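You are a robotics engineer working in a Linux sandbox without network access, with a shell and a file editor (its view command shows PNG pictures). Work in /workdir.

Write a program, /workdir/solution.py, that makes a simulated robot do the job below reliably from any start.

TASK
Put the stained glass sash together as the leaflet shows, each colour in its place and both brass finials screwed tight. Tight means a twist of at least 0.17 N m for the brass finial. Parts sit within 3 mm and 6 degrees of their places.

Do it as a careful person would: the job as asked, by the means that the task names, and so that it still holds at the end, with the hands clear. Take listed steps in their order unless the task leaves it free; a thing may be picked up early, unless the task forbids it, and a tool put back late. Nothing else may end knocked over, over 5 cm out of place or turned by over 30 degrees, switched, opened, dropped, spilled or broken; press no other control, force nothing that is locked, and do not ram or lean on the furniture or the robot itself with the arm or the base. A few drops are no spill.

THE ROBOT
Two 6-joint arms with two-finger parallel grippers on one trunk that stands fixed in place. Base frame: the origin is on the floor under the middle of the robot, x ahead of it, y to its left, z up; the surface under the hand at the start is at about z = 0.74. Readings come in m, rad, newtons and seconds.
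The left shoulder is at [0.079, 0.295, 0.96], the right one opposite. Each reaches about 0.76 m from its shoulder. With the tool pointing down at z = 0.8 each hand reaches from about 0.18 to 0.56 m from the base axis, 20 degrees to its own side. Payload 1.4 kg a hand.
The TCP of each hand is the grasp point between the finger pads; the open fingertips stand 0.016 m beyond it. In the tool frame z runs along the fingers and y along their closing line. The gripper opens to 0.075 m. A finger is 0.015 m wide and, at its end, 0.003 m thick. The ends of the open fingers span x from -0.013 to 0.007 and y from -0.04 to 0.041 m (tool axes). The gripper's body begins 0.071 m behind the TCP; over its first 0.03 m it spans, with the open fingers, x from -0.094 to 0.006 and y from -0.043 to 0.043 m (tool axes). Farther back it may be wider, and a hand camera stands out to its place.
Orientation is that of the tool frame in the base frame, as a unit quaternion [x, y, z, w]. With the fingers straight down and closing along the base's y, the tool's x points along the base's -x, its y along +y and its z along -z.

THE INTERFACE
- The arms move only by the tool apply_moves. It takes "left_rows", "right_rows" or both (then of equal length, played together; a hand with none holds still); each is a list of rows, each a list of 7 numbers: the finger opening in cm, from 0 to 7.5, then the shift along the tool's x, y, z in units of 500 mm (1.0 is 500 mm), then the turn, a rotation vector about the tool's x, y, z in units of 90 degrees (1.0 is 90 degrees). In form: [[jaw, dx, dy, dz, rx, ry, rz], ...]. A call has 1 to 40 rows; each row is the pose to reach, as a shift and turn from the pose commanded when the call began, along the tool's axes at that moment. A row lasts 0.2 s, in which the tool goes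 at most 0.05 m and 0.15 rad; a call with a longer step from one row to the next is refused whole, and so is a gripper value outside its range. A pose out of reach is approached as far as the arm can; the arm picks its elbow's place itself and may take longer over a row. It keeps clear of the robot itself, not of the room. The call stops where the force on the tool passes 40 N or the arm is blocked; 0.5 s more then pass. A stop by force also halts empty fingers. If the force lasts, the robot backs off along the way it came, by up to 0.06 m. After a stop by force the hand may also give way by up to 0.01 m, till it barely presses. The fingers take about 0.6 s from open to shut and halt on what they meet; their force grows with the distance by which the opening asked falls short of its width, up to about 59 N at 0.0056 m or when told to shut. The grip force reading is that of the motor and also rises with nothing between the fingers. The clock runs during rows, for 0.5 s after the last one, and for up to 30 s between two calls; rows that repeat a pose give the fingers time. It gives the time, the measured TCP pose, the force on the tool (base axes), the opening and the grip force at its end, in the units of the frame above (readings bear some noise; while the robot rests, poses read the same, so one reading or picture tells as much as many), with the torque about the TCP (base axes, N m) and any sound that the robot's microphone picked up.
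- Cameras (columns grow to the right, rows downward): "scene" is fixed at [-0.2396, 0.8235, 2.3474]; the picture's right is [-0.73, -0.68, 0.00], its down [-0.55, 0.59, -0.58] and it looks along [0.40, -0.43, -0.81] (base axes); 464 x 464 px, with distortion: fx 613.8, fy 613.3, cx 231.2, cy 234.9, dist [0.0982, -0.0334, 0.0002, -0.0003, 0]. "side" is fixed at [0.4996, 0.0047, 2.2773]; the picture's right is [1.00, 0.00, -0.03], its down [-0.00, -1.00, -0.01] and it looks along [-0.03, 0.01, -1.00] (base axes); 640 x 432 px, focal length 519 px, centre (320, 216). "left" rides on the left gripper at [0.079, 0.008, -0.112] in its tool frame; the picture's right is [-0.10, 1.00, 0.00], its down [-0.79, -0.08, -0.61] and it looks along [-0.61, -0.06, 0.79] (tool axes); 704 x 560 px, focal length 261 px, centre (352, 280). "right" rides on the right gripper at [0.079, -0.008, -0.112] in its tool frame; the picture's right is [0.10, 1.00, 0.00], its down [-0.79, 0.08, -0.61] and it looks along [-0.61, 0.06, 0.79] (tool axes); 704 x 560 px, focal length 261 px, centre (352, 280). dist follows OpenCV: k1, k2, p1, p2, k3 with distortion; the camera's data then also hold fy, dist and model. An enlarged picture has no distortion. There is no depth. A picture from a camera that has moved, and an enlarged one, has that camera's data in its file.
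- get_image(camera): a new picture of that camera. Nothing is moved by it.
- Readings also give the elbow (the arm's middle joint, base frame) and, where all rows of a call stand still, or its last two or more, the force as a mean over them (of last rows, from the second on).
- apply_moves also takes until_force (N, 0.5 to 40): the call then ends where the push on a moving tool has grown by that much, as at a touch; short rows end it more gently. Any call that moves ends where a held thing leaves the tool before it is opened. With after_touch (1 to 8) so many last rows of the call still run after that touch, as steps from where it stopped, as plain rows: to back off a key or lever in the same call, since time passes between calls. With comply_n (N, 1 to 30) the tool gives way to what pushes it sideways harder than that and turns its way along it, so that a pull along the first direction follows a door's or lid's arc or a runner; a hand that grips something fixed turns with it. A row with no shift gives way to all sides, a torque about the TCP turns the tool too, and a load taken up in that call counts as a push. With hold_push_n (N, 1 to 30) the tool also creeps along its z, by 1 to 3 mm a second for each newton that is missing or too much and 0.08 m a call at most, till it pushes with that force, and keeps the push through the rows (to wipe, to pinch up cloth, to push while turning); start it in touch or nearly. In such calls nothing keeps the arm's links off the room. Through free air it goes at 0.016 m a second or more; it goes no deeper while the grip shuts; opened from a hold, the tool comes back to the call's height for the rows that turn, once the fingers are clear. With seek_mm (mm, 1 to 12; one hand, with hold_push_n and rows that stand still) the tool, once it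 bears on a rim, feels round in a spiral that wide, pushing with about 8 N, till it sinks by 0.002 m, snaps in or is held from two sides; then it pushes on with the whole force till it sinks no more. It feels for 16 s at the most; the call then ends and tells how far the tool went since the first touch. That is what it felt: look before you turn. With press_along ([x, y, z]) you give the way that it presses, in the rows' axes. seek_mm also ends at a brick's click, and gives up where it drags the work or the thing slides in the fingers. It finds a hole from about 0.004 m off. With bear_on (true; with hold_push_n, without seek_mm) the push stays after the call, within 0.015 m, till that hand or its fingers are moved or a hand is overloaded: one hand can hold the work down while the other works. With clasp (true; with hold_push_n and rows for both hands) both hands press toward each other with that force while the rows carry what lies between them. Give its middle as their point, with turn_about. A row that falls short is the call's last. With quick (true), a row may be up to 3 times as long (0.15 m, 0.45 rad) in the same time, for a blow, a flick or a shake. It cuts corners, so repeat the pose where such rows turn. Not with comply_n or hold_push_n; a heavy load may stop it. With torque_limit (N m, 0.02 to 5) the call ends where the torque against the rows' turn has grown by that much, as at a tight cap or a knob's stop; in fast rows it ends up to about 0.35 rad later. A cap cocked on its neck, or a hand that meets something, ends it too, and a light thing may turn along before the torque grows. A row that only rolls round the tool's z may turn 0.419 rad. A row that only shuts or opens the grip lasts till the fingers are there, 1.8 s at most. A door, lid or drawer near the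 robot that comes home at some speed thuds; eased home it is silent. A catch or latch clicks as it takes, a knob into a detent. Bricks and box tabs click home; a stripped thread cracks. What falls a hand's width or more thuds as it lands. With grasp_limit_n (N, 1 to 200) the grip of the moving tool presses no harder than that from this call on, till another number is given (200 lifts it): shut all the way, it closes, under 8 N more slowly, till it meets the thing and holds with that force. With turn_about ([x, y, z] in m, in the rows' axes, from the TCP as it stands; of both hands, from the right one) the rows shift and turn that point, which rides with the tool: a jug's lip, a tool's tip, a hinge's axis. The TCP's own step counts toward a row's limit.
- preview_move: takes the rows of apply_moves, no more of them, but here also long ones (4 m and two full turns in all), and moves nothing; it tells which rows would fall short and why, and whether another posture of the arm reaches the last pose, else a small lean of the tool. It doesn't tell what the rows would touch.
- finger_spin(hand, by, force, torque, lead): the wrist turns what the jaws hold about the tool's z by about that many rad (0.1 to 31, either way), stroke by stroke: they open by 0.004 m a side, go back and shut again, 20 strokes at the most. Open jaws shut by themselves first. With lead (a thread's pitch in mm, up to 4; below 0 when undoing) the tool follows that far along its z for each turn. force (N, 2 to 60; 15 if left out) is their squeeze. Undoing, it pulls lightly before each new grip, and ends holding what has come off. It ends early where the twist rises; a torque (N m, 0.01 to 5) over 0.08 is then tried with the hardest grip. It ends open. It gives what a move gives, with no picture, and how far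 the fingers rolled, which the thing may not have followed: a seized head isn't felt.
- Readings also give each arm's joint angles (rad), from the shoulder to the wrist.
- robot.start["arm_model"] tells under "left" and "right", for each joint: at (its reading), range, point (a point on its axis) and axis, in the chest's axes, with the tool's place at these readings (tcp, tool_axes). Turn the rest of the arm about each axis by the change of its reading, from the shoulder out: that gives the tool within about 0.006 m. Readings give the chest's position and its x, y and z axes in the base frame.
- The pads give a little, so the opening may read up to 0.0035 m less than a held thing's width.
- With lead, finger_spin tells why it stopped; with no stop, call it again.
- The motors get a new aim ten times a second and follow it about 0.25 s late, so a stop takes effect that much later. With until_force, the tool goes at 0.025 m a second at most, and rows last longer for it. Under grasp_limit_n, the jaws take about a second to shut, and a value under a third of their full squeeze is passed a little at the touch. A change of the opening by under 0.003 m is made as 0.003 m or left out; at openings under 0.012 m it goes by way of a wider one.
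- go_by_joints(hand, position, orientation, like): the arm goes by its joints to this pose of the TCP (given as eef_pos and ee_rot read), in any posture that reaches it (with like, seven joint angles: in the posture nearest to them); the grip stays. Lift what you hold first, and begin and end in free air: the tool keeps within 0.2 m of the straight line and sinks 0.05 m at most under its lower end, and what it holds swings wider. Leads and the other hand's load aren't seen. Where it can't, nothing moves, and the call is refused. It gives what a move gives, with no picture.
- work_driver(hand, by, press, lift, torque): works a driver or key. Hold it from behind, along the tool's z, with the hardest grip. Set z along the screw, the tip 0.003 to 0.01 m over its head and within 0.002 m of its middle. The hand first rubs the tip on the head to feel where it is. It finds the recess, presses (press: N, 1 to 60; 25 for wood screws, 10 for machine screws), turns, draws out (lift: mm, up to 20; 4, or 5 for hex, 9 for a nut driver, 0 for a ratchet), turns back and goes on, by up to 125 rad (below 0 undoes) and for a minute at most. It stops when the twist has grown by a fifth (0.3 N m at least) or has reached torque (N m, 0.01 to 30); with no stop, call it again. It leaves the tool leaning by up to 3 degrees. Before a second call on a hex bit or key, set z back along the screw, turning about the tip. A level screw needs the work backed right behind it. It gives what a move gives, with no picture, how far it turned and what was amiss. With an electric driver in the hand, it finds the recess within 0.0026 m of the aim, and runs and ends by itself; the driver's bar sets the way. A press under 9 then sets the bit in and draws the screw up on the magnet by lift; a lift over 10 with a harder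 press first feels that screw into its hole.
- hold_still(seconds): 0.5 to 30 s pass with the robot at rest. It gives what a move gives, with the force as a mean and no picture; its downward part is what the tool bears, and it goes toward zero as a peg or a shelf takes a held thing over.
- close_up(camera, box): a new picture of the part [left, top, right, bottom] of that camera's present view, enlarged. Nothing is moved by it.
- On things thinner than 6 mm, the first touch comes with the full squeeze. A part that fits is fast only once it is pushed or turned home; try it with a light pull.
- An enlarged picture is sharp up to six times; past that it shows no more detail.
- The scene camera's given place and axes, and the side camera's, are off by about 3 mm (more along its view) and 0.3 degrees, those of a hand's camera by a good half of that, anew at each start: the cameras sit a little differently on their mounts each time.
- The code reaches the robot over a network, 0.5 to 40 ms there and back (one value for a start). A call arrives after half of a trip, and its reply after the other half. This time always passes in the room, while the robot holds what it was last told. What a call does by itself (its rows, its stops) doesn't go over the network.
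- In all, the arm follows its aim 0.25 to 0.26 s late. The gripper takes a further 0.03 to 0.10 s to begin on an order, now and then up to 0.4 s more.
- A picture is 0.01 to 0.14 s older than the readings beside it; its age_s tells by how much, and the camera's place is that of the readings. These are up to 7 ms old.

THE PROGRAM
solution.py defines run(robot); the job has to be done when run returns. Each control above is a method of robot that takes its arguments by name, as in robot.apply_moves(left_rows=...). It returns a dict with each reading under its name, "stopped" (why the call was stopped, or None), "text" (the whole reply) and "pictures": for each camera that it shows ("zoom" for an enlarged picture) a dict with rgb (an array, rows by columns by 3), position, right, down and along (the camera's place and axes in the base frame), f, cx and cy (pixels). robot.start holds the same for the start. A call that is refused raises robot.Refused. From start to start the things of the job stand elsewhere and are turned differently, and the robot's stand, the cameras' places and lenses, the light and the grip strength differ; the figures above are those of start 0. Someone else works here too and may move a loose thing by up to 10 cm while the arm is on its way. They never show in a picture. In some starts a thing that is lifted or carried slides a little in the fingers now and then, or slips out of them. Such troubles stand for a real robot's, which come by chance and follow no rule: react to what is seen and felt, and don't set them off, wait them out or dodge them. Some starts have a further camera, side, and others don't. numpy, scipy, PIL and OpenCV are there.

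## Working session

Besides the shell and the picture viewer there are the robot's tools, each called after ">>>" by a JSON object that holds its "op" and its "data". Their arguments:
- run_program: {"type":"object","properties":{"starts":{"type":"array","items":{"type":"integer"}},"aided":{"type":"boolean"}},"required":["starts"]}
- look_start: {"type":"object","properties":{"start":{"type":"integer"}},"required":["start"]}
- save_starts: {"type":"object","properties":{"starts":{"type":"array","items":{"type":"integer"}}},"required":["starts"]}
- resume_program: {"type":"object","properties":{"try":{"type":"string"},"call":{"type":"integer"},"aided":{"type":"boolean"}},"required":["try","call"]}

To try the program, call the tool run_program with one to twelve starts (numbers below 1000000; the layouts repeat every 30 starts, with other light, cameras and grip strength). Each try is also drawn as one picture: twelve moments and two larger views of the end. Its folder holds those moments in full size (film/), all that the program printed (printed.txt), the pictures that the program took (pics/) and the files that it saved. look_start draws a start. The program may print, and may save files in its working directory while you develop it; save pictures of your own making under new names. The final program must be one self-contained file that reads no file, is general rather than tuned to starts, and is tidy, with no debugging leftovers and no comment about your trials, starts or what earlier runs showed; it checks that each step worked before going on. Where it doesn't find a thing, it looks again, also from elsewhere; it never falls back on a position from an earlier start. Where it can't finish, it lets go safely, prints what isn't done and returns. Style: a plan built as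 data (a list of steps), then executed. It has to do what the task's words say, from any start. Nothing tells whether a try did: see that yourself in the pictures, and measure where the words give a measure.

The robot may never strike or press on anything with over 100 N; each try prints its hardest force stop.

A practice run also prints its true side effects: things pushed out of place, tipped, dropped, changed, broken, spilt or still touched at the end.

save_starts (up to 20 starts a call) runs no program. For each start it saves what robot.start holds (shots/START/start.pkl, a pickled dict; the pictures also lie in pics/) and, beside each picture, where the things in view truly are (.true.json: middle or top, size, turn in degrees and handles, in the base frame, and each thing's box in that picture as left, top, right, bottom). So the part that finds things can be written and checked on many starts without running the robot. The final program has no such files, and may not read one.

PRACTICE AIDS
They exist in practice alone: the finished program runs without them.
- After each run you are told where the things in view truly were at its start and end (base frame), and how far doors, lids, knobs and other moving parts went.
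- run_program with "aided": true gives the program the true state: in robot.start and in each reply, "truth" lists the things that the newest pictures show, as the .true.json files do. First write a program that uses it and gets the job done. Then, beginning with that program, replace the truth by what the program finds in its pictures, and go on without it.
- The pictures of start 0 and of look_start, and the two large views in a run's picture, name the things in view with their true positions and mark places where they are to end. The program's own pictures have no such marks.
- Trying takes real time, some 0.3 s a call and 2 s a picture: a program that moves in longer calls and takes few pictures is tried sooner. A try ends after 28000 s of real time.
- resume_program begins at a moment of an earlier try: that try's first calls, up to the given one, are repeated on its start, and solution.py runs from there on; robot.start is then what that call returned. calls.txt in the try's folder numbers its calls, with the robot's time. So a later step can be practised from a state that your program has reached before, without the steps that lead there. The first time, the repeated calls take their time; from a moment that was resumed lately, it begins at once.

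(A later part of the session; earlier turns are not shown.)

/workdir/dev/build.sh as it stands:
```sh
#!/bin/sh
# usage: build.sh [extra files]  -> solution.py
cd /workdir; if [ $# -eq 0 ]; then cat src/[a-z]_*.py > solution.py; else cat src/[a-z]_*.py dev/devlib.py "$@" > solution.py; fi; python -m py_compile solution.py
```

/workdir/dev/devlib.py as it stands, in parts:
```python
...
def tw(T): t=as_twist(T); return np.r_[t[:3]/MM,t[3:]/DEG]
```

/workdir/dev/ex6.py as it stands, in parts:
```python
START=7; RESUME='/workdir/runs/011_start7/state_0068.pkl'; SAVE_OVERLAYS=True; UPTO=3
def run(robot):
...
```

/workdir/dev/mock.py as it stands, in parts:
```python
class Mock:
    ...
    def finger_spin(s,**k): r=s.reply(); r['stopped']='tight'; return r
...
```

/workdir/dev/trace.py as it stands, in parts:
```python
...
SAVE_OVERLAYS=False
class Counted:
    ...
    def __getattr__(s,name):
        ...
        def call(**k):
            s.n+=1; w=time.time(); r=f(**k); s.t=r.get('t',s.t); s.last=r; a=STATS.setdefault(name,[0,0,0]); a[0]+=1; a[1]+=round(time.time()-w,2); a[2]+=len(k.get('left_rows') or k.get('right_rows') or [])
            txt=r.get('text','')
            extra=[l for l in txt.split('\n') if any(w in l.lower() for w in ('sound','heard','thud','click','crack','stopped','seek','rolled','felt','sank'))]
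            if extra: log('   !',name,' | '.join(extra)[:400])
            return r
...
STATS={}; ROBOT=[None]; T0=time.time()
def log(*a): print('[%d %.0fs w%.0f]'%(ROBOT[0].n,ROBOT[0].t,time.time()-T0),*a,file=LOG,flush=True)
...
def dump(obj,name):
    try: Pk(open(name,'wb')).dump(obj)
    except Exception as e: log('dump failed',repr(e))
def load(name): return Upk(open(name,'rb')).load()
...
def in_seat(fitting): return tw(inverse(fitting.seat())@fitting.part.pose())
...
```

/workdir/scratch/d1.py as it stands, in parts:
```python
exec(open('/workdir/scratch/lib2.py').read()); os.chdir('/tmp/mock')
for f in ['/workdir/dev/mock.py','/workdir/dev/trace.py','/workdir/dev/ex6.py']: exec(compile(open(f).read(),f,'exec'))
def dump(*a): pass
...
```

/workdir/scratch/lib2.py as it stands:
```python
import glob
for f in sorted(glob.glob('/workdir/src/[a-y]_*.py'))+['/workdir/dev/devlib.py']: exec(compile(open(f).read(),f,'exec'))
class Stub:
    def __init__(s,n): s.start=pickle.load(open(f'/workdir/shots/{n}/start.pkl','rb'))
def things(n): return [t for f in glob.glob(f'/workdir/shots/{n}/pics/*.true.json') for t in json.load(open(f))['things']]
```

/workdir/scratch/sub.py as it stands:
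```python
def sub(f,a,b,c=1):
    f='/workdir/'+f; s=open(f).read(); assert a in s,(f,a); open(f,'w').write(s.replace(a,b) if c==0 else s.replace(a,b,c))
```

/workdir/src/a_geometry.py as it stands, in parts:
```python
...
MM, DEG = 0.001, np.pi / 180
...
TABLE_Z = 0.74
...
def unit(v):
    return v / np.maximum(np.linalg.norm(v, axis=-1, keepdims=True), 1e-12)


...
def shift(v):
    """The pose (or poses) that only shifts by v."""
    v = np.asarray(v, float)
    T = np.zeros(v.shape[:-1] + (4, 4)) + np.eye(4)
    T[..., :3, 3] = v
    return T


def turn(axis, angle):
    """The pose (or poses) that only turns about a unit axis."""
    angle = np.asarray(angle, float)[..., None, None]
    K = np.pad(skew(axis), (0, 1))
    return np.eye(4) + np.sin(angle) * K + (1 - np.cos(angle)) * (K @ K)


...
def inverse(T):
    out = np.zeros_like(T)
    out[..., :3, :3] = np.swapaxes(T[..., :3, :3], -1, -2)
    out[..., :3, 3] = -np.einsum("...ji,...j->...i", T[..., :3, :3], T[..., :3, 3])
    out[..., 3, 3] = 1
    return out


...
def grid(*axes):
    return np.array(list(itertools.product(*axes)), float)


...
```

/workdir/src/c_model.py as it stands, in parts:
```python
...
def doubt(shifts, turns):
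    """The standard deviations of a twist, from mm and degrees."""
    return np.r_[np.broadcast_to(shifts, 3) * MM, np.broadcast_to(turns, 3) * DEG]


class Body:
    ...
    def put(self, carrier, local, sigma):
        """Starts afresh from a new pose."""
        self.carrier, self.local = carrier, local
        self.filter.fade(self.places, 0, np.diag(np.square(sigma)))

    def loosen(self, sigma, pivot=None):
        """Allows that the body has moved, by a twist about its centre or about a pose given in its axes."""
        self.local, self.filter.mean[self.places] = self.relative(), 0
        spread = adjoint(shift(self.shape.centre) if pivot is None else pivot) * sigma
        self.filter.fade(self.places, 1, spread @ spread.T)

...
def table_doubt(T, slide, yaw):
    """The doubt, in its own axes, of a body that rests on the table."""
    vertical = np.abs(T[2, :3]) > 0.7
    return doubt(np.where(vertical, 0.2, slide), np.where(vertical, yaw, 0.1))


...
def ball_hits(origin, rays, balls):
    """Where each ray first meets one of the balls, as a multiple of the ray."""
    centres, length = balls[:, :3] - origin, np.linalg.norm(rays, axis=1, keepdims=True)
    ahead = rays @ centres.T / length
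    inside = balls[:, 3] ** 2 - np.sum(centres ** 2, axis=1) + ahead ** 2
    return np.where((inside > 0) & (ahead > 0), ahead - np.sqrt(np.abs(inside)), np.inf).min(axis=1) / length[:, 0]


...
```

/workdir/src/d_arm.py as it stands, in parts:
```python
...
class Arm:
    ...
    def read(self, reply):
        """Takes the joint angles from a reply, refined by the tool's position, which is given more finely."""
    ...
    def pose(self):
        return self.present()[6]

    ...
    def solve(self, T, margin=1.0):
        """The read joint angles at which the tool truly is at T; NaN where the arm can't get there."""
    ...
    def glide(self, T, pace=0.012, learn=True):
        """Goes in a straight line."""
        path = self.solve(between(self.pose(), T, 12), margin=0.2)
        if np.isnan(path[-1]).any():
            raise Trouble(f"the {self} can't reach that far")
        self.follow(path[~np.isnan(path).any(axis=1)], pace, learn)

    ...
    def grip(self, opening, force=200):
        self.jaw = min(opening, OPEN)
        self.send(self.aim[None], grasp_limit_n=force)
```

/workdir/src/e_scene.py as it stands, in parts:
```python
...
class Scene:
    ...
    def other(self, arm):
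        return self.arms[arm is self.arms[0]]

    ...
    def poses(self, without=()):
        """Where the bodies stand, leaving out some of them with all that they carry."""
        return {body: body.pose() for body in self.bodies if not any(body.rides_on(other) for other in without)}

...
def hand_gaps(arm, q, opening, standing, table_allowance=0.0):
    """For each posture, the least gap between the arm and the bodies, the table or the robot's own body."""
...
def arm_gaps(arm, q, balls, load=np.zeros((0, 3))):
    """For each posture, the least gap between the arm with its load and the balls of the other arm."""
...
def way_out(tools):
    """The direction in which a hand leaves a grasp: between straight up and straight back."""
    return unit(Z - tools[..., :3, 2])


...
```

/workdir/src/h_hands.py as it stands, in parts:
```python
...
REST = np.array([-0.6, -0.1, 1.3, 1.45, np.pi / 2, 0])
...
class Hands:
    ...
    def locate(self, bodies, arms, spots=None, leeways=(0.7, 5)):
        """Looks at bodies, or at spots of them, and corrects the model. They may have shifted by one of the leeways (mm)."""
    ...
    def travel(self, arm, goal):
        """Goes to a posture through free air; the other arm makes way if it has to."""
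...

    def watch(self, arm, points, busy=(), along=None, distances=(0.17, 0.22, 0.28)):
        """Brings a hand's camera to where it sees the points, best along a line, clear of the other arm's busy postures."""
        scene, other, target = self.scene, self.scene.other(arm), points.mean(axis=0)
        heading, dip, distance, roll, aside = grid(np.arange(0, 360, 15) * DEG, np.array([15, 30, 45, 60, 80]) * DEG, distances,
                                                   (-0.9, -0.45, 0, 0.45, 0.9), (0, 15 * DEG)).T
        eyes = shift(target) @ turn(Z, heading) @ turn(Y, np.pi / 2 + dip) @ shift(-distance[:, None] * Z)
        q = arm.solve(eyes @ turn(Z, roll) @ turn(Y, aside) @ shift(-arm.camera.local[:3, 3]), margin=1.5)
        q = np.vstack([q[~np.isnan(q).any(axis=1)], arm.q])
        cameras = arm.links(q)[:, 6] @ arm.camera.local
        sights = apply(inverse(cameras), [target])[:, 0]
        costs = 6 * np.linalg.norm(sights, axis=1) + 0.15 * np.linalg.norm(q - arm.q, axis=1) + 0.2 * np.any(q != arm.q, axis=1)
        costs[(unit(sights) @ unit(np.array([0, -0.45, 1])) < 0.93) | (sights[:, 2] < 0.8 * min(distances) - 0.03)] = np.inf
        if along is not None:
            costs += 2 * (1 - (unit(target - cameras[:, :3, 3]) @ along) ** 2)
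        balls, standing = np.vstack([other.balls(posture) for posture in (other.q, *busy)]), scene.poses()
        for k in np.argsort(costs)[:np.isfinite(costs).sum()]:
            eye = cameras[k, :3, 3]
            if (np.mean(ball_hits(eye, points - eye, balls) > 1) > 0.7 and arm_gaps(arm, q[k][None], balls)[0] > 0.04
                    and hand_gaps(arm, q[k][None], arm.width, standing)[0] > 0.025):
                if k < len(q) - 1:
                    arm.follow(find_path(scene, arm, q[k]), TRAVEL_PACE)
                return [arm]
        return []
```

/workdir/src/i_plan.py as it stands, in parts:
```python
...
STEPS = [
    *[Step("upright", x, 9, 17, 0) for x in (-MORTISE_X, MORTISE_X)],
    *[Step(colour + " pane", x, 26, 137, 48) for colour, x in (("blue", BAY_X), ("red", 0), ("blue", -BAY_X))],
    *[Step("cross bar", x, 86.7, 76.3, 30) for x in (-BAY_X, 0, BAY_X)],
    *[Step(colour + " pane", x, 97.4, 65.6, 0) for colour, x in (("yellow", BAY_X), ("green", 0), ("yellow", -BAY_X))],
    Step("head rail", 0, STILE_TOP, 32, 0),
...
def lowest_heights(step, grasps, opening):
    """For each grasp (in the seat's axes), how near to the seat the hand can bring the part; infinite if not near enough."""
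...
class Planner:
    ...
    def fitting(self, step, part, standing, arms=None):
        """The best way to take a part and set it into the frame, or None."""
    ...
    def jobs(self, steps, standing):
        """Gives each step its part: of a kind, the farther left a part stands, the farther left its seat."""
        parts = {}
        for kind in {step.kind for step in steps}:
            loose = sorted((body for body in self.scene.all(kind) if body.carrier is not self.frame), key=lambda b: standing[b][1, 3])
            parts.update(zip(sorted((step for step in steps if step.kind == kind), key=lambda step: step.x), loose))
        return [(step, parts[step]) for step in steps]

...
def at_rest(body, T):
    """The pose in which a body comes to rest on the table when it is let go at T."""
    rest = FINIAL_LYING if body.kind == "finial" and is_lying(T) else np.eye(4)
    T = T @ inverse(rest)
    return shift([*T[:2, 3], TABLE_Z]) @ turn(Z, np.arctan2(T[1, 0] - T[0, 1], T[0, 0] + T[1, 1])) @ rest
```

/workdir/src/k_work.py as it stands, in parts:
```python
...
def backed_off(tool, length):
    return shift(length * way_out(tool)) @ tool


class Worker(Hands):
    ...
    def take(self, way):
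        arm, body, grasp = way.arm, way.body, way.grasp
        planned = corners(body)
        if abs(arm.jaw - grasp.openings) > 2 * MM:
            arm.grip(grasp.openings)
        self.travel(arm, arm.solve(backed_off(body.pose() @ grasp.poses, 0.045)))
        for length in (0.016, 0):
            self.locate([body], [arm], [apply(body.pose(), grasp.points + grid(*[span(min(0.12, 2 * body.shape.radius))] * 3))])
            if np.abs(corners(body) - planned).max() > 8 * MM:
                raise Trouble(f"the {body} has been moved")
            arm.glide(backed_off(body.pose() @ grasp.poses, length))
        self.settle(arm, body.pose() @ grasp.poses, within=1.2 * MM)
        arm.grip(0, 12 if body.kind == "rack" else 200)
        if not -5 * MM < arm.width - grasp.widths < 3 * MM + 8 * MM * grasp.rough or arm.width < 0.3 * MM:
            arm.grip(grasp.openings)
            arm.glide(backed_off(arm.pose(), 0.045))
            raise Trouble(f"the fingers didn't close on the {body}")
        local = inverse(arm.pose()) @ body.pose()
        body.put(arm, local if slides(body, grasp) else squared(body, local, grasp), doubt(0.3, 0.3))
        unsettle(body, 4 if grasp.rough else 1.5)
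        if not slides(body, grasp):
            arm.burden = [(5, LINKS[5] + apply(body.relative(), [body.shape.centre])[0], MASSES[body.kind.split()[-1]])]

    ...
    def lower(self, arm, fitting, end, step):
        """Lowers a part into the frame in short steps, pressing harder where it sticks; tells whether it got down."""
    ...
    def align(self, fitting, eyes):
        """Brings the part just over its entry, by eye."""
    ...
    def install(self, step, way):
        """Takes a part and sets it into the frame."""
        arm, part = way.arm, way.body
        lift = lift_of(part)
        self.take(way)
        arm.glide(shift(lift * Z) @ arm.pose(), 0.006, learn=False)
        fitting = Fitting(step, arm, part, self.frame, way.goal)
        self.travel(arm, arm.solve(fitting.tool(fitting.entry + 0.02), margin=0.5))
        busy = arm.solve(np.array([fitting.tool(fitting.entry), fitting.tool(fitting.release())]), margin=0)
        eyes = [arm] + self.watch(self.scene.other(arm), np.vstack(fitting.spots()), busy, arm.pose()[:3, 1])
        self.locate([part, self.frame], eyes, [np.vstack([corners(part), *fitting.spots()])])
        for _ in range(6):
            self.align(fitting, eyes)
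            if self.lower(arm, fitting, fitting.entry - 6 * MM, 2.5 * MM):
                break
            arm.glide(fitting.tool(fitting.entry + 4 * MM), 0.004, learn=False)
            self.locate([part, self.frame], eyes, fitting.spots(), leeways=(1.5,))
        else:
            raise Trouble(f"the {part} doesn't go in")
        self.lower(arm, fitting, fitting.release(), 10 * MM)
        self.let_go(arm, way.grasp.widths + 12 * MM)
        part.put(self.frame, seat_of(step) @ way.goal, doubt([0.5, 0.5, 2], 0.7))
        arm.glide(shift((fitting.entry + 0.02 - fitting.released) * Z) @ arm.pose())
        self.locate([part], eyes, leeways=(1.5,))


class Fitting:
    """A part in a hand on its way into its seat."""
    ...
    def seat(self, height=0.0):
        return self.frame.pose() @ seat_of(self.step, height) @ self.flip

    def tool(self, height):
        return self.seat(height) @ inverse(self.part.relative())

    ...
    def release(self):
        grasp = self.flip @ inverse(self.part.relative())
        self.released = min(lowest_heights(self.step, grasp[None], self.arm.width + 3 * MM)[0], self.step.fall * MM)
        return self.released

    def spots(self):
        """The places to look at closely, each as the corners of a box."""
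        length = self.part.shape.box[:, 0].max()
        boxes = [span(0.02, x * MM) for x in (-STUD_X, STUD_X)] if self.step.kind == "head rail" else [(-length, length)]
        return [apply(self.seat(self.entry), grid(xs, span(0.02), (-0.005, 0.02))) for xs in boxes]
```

View /workdir/runs/012_start7/film.png

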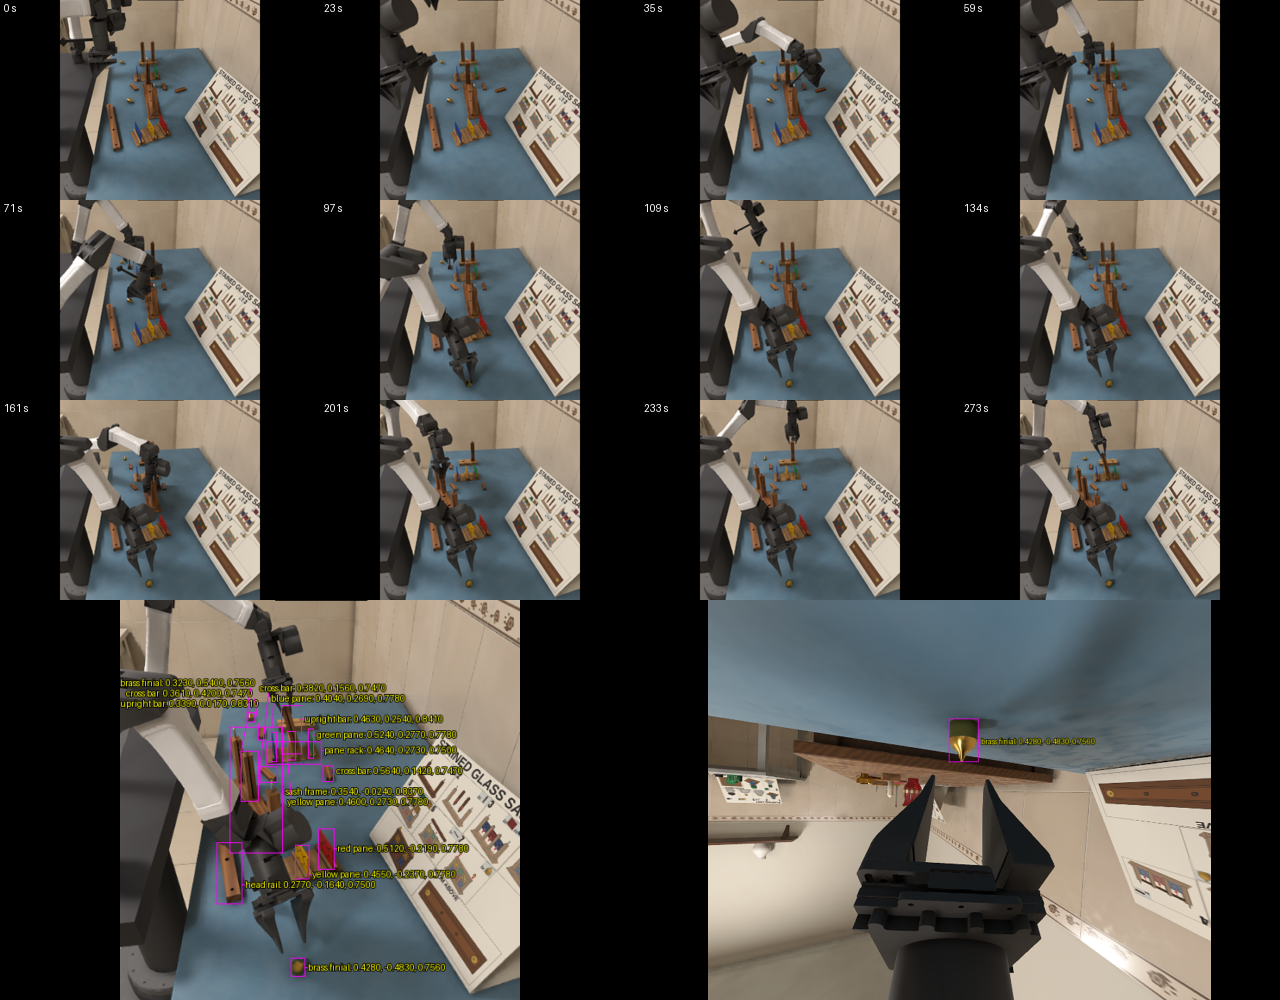

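```bash
cd /workdir && cat > scratch/lib3.py <<'EOF'
exec(open('/workdir/scratch/lib2.py').read()); os.makedirs('/tmp/mock',exist_ok=True); os.chdir('/tmp/mock')
exec(compile(open('/workdir/dev/trace.py').read(),'trace','exec'))
class Dummy: n=0;t=0
ROBOT[0]=Dummy()
EOF
cat > scratch/d2.py <<'EOF'
exec(open('/workdir/scratch/lib3.py').read())
W=load('/workdir/runs/012_start7/state_0085.pkl'); sc=W.scene; P=W.planner; L,R=sc.arms
step,part=P.jobs(STEPS,sc.poses())[0]; way=P.fitting(step,part,sc.poses())
part.put(L,inverse(way.grasp.poses),doubt(1,1)); L.width=.024
f=Fitting(step,L,part,W.frame,way.goal); L.q=L.solve(f.tool(.037))
busy = L.solve(np.array([f.tool(f.entry), f.tool(f.release())]), margin=0); print(busy)
points=np.vstack(f.spots()); target=points.mean(0); arm=R; distances=(0.17, 0.22, 0.28)
heading, dip, distance, roll, aside = grid(np.arange(0, 360, 15) * DEG, np.array([15, 30, 45, 60, 80]) * DEG, distances,(-0.9, -0.45, 0, 0.45, 0.9), (0, 15 * DEG)).T
eyes = shift(target) @ turn(Z, heading) @ turn(Y, np.pi / 2 + dip) @ shift(-distance[:, None] * Z)
q = arm.solve(eyes @ turn(Z, roll) @ turn(Y, aside) @ shift(-arm.camera.local[:3, 3]), margin=1.5); ok=~np.isnan(q).any(1); print(ok.sum()); q=q[ok]
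balls=np.vstack([L.balls(p) for p in (L.q,*busy)])
hg=hand_gaps(arm,q,.075,sc.poses()); ag=arm_gaps(arm,q,balls); vis=np.array([np.mean(ball_hits(e,points-e,balls)>1) for e in eyes[ok][:,:3,3]])
for d in distances:
    m=distance[ok]==d; print(d,m.sum(),(hg[m]>.025).sum(),(ag[m]>.04).sum(),(vis[m]>.7).sum(),((hg>.025)&(ag>.04)&(vis>.7))[m].sum(),((hg>.02)&(ag>.025)&(vis>.7))[m].sum())
print(np.percentile(hg,[50,90,100]),np.percentile(ag,[50,90,100]))
EOF
OMP_NUM_THREADS=1 python scratch/d2.py
```

```text
[[ 0.75  0.21  2.    0.49  1.37 -0.38]
 [ 0.75  0.24  2.04  0.42  1.37 -0.38]]
1258
0.17 496 0 0 382 0 0
0.22 426 4 3 304 0 0
0.28 336 37 22 258 0 1
[-0.01  0.02  0.03] [-0.03 -0.    0.09]
```

```bash
cd /workdir && sed -i 's/distances=(0.17, 0.22, 0.28)/distances=(0.22, 0.28, 0.34, 0.42)/' scratch/d2.py && cat >> scratch/d2.py <<'EOF'
m=(hg>.02)&(ag>.035)&(vis>.7)
al=(unit(target-eyes[ok][:,:3,3])@L.pose()[:3,1])**2
for r in np.column_stack([np.degrees([heading,dip,roll,aside]).T[ok],distance[ok]*100,al])[m][::3]: print(r)
EOF
OMP_NUM_THREADS=1 python scratch/d2.py | head -60
```

```text
[[ 0.75  0.21  2.    0.49  1.37 -0.38]
 [ 0.75  0.24  2.04  0.42  1.37 -0.38]]
1196
0.22 426 4 3 304 0 0
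0.28 336 37 22 258 0 1
0.34 255 153 63 222 4 32
0.42 179 119 134 177 76 90
[0.01 0.03 0.03] [-0.02  0.08  0.21]
[15.   45.   25.78  0.   34.    0.5 ]
[15.   60.   51.57 15.   42.    0.25]
[30.   45.   51.57  0.   34.    0.49]
[ 45.    45.   -25.78   0.    34.     0.41]
[45.   45.    0.    0.   42.    0.41]
[45.   45.   25.78 15.   42.    0.41]
[45.   60.   51.57  0.   42.    0.21]
[ 60.    45.   -51.57  15.    42.     0.29]
[60.   45.    0.    0.   42.    0.29]
[60.   45.   25.78 15.   42.    0.29]
[ 60.    60.   -51.57   0.    42.     0.15]
[60.   60.   51.57  0.   42.    0.15]
[75.   30.    0.   15.   34.    0.25]
[75.   30.    0.   15.   42.    0.25]
[75.   30.   51.57  0.   42.    0.25]
[ 75.    45.   -51.57  15.    42.     0.16]
[75.   45.    0.    0.   42.    0.16]
[75.   45.   25.78 15.   42.    0.16]
[ 75.    60.   -51.57   0.    42.     0.08]
[75.   60.   51.57  0.   42.    0.08]
[90.   15.   25.78 15.   42.    0.11]
[ 90.    30.   -25.78  15.    42.     0.09]
[90.   30.   25.78 15.   42.    0.09]
[ 90.    45.   -51.57  15.    42.     0.06]
[90.   45.    0.    0.   42.    0.06]
[90.   45.   25.78 15.   42.    0.06]
[ 90.    60.   -51.57   0.    42.     0.03]
[90.   60.    0.    0.   42.    0.03]
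[105.    30.    25.78   0.    34.     0.01]
[105.    45.   -25.78  15.    42.     0.  ]
[105.    60.   -25.78   0.    42.     0.  ]
```

```bash
cd /workdir && python - <<'EOF'
exec(open('/workdir/scratch/sub.py').read())
sub('src/h_hands.py','distances=(0.17, 0.22, 0.28)','distances=(0.25, 0.3, 0.35, 0.42)')
sub('src/h_hands.py','arm_gaps(arm, q[k][None], balls)[0] > 0.04','arm_gaps(arm, q[k][None], balls)[0] > 0.035')
sub('src/h_hands.py','hand_gaps(arm, q[k][None], arm.width, standing)[0] > 0.025','hand_gaps(arm, q[k][None], arm.width, standing)[0] > 0.02')
sub('src/h_hands.py','costs = 6 * np.linalg.norm(sights, axis=1) +','costs = 3 * np.linalg.norm(sights, axis=1) +')
sub('src/h_hands.py','''    def watch(''','''    def withdraw(self, arm, way):
        """Backs an open hand off in a straight line till nothing is between its fingers."""
        tools = shift(np.arange(0.02, 0.15, 0.01)[:, None] * way) @ arm.pose()
        q = arm.solve(tools, margin=0.4)
        reached = ~np.isnan(q).any(axis=1)
        if reached.any():
            clear = hand_gaps(arm, q[reached], 0, self.scene.poses()) > 0.015
            arm.glide(tools[reached][clear.argmax() if clear.any() else -1])

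    def watch(''')
sub('src/k_work.py','''        if abs(arm.jaw - grasp.openings) > 2 * MM:
            arm.grip(grasp.openings)
''','''        if min(hand_gaps(arm, arm.q[None], opening, self.scene.poses())[0] for opening in (0, grasp.openings)) < 8 * MM:
            self.travel(arm, REST)
        arm.jaw = arm.width = grasp.openings
''')
sub('src/k_work.py','''            arm.glide(backed_off(arm.pose(), 0.045))
            raise''','''            self.withdraw(arm, way_out(arm.pose()))
            raise''')
sub('src/k_work.py','''        arm.glide(backed_off(arm.pose(), 0.045))
''','''        self.withdraw(arm, way_out(arm.pose()))
''')
sub('src/k_work.py','''        arm.glide(shift((fitting.entry + 0.02 - fitting.released) * Z) @ arm.pose())
''','''        self.withdraw(arm, Z)
''')
sub('src/k_work.py','''        self.released = min(lowest_heights(self.step, grasp[None], self.arm.width + 3 * MM)[0], self.step.fall * MM)
        return self.released
''','''        return min(lowest_heights(self.step, grasp[None], self.arm.width + 3 * MM)[0], self.step.fall * MM)
''')
sub('dev/ex6.py','runs/011_start7/state_0068.pkl','runs/012_start7/state_0118.pkl')
sub('dev/ex6.py',"UPTO=3","UPTO=12")
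EOF
dev/build.sh dev/trace.py dev/ex6.py; head -3 runs/012_start7/calls.txt; tail -2 runs/012_start7/calls.txt
```

```text
1 0.8 s go_by_joints
2 3.1 s apply_moves
3 3.1 s get_image
145 272.8 s apply_moves
146 272.8 s close_up
```

>>> {"op": "resume_program", "data": {"try": "012_start7", "call": 118}}

```text
start 7: the program ran to its end; ended at 335 s after 71 calls; force stops 0; side effects: none; picture: runs/013_start7/film.png
truly, at the start (base frame, m): sash frame middle [0.476, 0.027, 0.837], turned -87.0 degrees; upright bar middle [0.454, 0.458, 0.828], turned -88.0 degrees; upright bar middle [0.524, 0.46, 0.828], turned -88.0 degrees; blue pane middle [0.407, 0.268, 0.778], turned -85.0 degrees; red pane middle [0.512, -0.219, 0.778], turned -73.0 degrees; blue pane middle [0.398, -0.255, 0.778], turned -73.0 degrees; yellow pane middle [0.455, -0.237, 0.778], turned -73.0 degrees; green pane middle [0.527, 0.278, 0.778], turned -85.0 degrees; yellow pane middle [0.467, 0.273, 0.778], turned -85.0 degrees; cross bar middle [0.658, 0.094, 0.747], turned -159.0 degrees; cross bar middle [0.382, 0.156, 0.747], turned -63.0 degrees; cross bar middle [0.564, 0.142, 0.747], turned -88.0 degrees; head rail middle [0.277, -0.164, 0.75], turned 101.0 degrees; brass finial middle [0.297, 0.482, 0.752], turned 168.0 degrees; brass finial middle [0.362, 0.012, 0.752], turned -32.0 degrees; mullion block middle [0.489, 0.459, 0.751], turned -88.0 degrees
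truly, at the end (base frame, m): sash frame middle [0.343, -0.001, 0.837], turned -70.0 degrees; upright bar middle [0.328, 0.04, 0.831], turned 110.0 degrees; upright bar middle [0.358, -0.042, 0.831], turned 110.0 degrees; blue pane middle [0.373, -0.083, 0.798], turned -70.0 degrees; red pane middle [0.512, -0.219, 0.778], turned -73.0 degrees; blue pane middle [0.398, -0.255, 0.778], turned -73.0 degrees; yellow pane middle [0.455, -0.237, 0.778], turned -73.0 degrees; green pane middle [0.527, 0.278, 0.778], turned -85.0 degrees; yellow pane middle [0.467, 0.273, 0.778], turned -85.0 degrees; cross bar middle [0.361, 0.42, 0.747], turned -87.0 degrees; cross bar middle [0.382, 0.156, 0.747], turned -63.0 degrees; cross bar middle [0.564, 0.142, 0.747], turned -88.0 degrees; head rail middle [0.277, -0.164, 0.75], turned 101.0 degrees; brass finial middle [0.323, 0.54, 0.756], turned 124.0 degrees; brass finial middle [0.428, -0.483, 0.756], turned 109.0 degrees; pane rack middle [0.455, -0.237, 0.75], turned -73.0 degrees
Lost("the blue pane isn't where it was")
```

```bash
cd /workdir; cat > scratch/lg.sh <<'EOF'
#!/bin/sh
# usage: lg.sh run [from] [to]
grep -v -e '^  File' -e '^    [a-zA-Z~^]' -e '^     ' /workdir/runs/$1*/log.txt | cut -c1-${W:-230} | awk -F'[][ ]' -v a=${2:-0} -v b=${3:-99999} '{n=($2+0>0)?$2+0:n} n>=a && n<=b'
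EOF
chmod +x scratch/lg.sh; scratch/lg.sh 013; ls runs/013_start7 | grep jpg | tr '\n' ' '
```

```text
[118 0s w76] STEP Step(kind='upright', x=43.7, z=9, entry=17, fall=0)
[118 0s w76] take upright left hand grasp [   0.    0.  115. -176.    0.   39.]  at [52.4 46.  82.8]
[121 235s w91]   look l upright 0.58/0.58 d[ 0.1 -0.1 -0.  -0.  -0.1 -0. ]
[123 237s w94]   look l upright 0.52/0.52 d[ 0.1  0.1  0.   0.1 -0.1 -0.1]
[124 238s w95]   settle 0 [0.52 0.09 0.51] -> [0.52 0.09 0.51] [ 0.06 -0.11 -0.08]
[125 239s w96]   width 23.2 force 60
[130 256s w127]   look lr upright 0.67/0.68 d[-0.5 -0.   0.5 -0.1  0.4 -0.6]; frame 0.73/0.73 d[-0.   0.1 -0.   0.   0.1 -0. ]
[135 264s w138]   settle 5 [ -2.46  -1.08 -17.37] -> [ 0.28 -0.23  1.89] [ 0.04  0.02 -0.37]
[137 264s w140]   look lr upright 0.55 d[ 0.2 -0.   0.5  0.  -0.   0.2]; frame 0.67 d[-0.2  1.1  0.6  0.1  0.  -0.1]
[137 264s w140]   lower from [-0.19 -0.5  19.67 -0.09  0.09  0.69]
[140 267s w145]      (1.0 0.4 17.1) (0.4 0.0 13.8) (0.4 0.0 13.8) (0.6 0.2 6.9) [-0.02  0.09  0.17]
[140 267s w145]   lower from [ 0.62  0.19  6.86 -0.02  0.09  0.17]
[141 268s w147]      (0.7 0.4 -0.1) [0.02 0.07 0.17]
[146 272s w155]   look lr upright 0.65 d[ 0.5  0.5 -0.3  0.1 -0.  -0.1]
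[146 272s w156] STEP Step(kind='blue pane', x=87.4, z=26, entry=137, fall=48)
[146 272s w156] take blue pane left hand grasp [ -2.   0.  69.   0. 155.   0.]  at [40.7 26.8 77.8]
[148 278s w162]   look l blue pane 0.57/0.55 d[ 0.   0.3 -0.   0.2  0.  -0.1]
[150 281s w166]   look l blue pane 0.61/0.60 d[-0.  -0.1 -0.   0.   0.   0.2]
[154 286s w170]   settle 3 [ 1.33 -1.52  0.75] -> [ 1.11 -0.24  0.82] [ 0.04 -0.22 -0.14]
[155 287s w171]   width 3.0 force 60
[159 296s w188]   look l blue pane 0.65/0.66 d[ 0.4 -0.1 -0.9  0.2  0.1  0.1]; frame 0.67/0.67 d[ 0.1 -0.3 -0.3 -0.1  0.1  0. ]
[161 300s w194]   settle 2 [  2.25   1.55 -16.05] -> [0.1  0.28 1.22] [-0.02 -0.15 -0.06]
[162 300s w196]   look l blue pane 0.64 d[ 0.7 -0.  -0.9  0.   0.2  0. ]; frame 0.57 d[ 0.2 -0.  -0.3  0.  -0.   0. ]
[167 305s w202]   settle 5 [0.05 0.91 3.57] -> [-0.04  0.49  0.1 ] [ 0.11  0.07 -0.08]
[168 305s w203]   look l blue pane 0.67 d[-0.1 -0.  -0.6  0.   0.4 -0. ]; frame 0.68 d[ 0.1 -0.2 -0.2 -0.  -0.   0. ]
[168 305s w203]   lower from [  0.44  -0.15 140.64   0.08   0.26   0.04]
[175 315s w220]      (-0.6 -0.3 137.0) (-1.4 -0.7 134.1) (0.0 -0.1 133.8) (2.0 0.6 134.2) (4.9 0.5 133.5) (1.0 0.6 133.4) (-0.3 -1.7 124.6) [-0.07  0.14 -0.03]
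[175 315s w220]   lower from [ -0.32  -1.68 124.56  -0.07   0.14  -0.03]
[185 331s w249]      (-1.0 -0.2 115.5) (-0.6 0.2 107.8) (-0.5 -1.4 96.7) (-1.4 -0.0 86.5) (0.3 -0.4 78.4) (0.3 -1.4 70.5) (-0.6 0.1 60.8) (-0.4 -1.6 51.1) (-0.2 -0.2 40.9) (0.1 0.1 36.3) [-0.06 -0.16 -0.01]
[189 335s w255]   LOST l blue pane -1.00 d[0. 0. 0. 0. 0. 0.]
[189 335s w255] Traceback (most recent call last):
<run_path>.Lost: the blue pane isn't where it was

[189 335s w255] {'apply_moves': [57, 148.26, 304], 'close_up': [13, 9.129999999999999, 0], 'get_image': [1, 0.67, 0]} cpu 21.732453854
o0121_0.jpg o0123_0.jpg o0130_0.jpg o0130_1.jpg o0137_0.jpg o0137_1.jpg o0146_0.jpg o0146_1.jpg o0148_0.jpg o0150_0.jpg o0159_0.jpg o0162_0.jpg o0168_0.jpg o0189_0.jpg 
```

```bash
cd /workdir && python - <<'EOF'
exec(open('/workdir/scratch/sub.py').read())
sub('src/i_plan.py','''    return shift([*T[:2, 3], TABLE_Z]) @ turn(Z, np.arctan2(T[1, 0] - T[0, 1], T[0, 0] + T[1, 1])) @ rest
''','''    yaw = np.arctan2(T[1, 0] - T[0, 1], T[0, 0] + T[1, 1])
    return shift([*T[:2, 3], TABLE_Z]) @ turn(Z, yaw % np.pi if body.kind == "frame" else yaw) @ rest
''')
sub('src/k_work.py','''        for _ in range(6):
            self.align(fitting, eyes)
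''','''        if step.kind == "finial":
            return self.screw(fitting, eyes)
        for _ in range(6):
            self.align(fitting, eyes)
''')
sub('dev/trace.py',"""            extra=[l for l in txt.split('\\n') if any(w in l.lower() for w in ('sound','heard','thud','click','crack','stopped','seek','rolled','felt','sank'))]""",
"""            extra=[l for l in txt.split('\\n') if not l.startswith(('t:','left_','right_','chest ')) and l.strip()] if name not in ('get_image','close_up') else []""")
EOF
cat > dev/ex7.py <<'EOF'
RESUME='/workdir/runs/013_start7/state_0146.pkl'; SAVE_OVERLAYS=True; UPTO=14
def screw(self,fitting,eyes):
    arm=fitting.arm; h=arm.hand
    self.align(fitting,eyes); self.lower(arm,fitting,fitting.entry-8*MM,2.5*MM)
    self.locate([fitting.part,self.frame],eyes,fitting.spots(),leeways=(1,)); log('seat',in_seat(fitting))
    arm.burden=[]; fitting.part.put(self.frame,inverse(self.frame.pose())@fitting.part.pose(),doubt([.5,.5,2],1))
    for i in range(5):
        r=self.robot.finger_spin(hand=h,by=12,force=25,torque=0.25,lead=1.5); arm.read(r); arm.aim=arm.q; arm.astray=True; arm.jaw=arm.width
        log('spin',{k:v for k,v in r.items() if k not in('text','pictures') and not k.startswith(('chest',self.scene.other(arm).hand))})
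        fitting.part.loosen(doubt([.3,.3,3],.5))
        try: self.locate([fitting.part],eyes,fitting.spots(),leeways=(.3,))
        except Lost: pass
        log('seat',in_seat(fitting),'tool',tw(inverse(fitting.seat())@arm.pose()))
        if r['stopped']: break
    self.withdraw(arm,Z)
Worker.screw=screw
def run(robot):
    ROBOT[0]=robot=Counted(robot)
    W=load(RESUME); robot.n=int(RESUME[-8:-4]); sc=W.scene; P=W.planner; F=W.frame
    if F.pose()[1,0]<0:
        kids=[(b,b.pose()) for b in sc.bodies if b.carrier is F]; T=at_rest(F,F.pose()); F.put(None,T,table_doubt(T,1,1))
        for b,T in kids: b.put(F,inverse(F.pose())@T,doubt(.3,.2))
    try:
        while W.done<UPTO:
            dump(W,'state_%04d.pkl'%robot.n)
            step,part=P.jobs(STEPS[W.done:],sc.poses())[0]; log('STEP',step)
            try: W.install(step,P.fitting(step,part,sc.poses()))
            except Lost as e:
                if part.carrier is not F: raise
            W.done+=1
        dump(W,'state_%04d.pkl'%robot.n)
    except Exception as e:
        log(traceback.format_exc()); print(repr(e))
    log(STATS,'cpu',time.process_time())
EOF
dev/build.sh dev/trace.py dev/ex7.py
```

```text
(no output)
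```

>>> {"op": "resume_program", "data": {"try": "013_start7", "call": 146}}

```text
start 7: the program ran to its end; ended at 583 s after 246 calls; force stops 0; side effects: or bar is still touched; picture: runs/014_start7/film.png
truly, at the start (base frame, m): sash frame middle [0.476, 0.027, 0.837], turned -87.0 degrees; upright bar middle [0.454, 0.458, 0.828], turned -88.0 degrees; upright bar middle [0.524, 0.46, 0.828], turned -88.0 degrees; blue pane middle [0.407, 0.268, 0.778], turned -85.0 degrees; red pane middle [0.512, -0.219, 0.778], turned -73.0 degrees; blue pane middle [0.398, -0.255, 0.778], turned -73.0 degrees; yellow pane middle [0.455, -0.237, 0.778], turned -73.0 degrees; green pane middle [0.527, 0.278, 0.778], turned -85.0 degrees; yellow pane middle [0.467, 0.273, 0.778], turned -85.0 degrees; cross bar middle [0.658, 0.094, 0.747], turned -159.0 degrees; cross bar middle [0.382, 0.156, 0.747], turned -63.0 degrees; cross bar middle [0.564, 0.142, 0.747], turned -88.0 degrees; head rail middle [0.277, -0.164, 0.75], turned 101.0 degrees; brass finial middle [0.297, 0.482, 0.752], turned 168.0 degrees; brass finial middle [0.362, 0.012, 0.752], turned -32.0 degrees; mullion block middle [0.489, 0.459, 0.751], turned -88.0 degrees
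truly, at the end (base frame, m): sash frame middle [0.345, -0.005, 0.837], turned -70.0 degrees; upright bar middle [0.33, 0.036, 0.831], turned 110.0 degrees; upright bar middle [0.358, -0.043, 0.831], turned 110.0 degrees; blue pane middle [0.315, 0.078, 0.798], turned -70.0 degrees; red pane middle [0.395, 0.014, 0.757], turned 163.0 degrees; blue pane middle [0.366, -0.09, 0.905], turned -115.0 degrees; yellow pane middle [0.455, -0.238, 0.778], turned -73.0 degrees; green pane middle [0.527, 0.278, 0.778], turned -85.0 degrees; yellow pane middle [0.467, 0.273, 0.778], turned -85.0 degrees; cross bar middle [0.361, 0.42, 0.747], turned -87.0 degrees; cross bar middle [0.382, 0.156, 0.747], turned -63.0 degrees; cross bar middle [0.372, -0.078, 0.916], turned -70.0 degrees; head rail middle [0.277, -0.164, 0.75], turned 101.0 degrees; brass finial middle [0.323, 0.54, 0.756], turned 124.0 degrees; brass finial middle [0.428, -0.483, 0.756], turned 109.0 degrees; pane rack middle [0.455, -0.238, 0.75], turned -73.0 degrees
Trouble("the cross bar doesn't go in")
```

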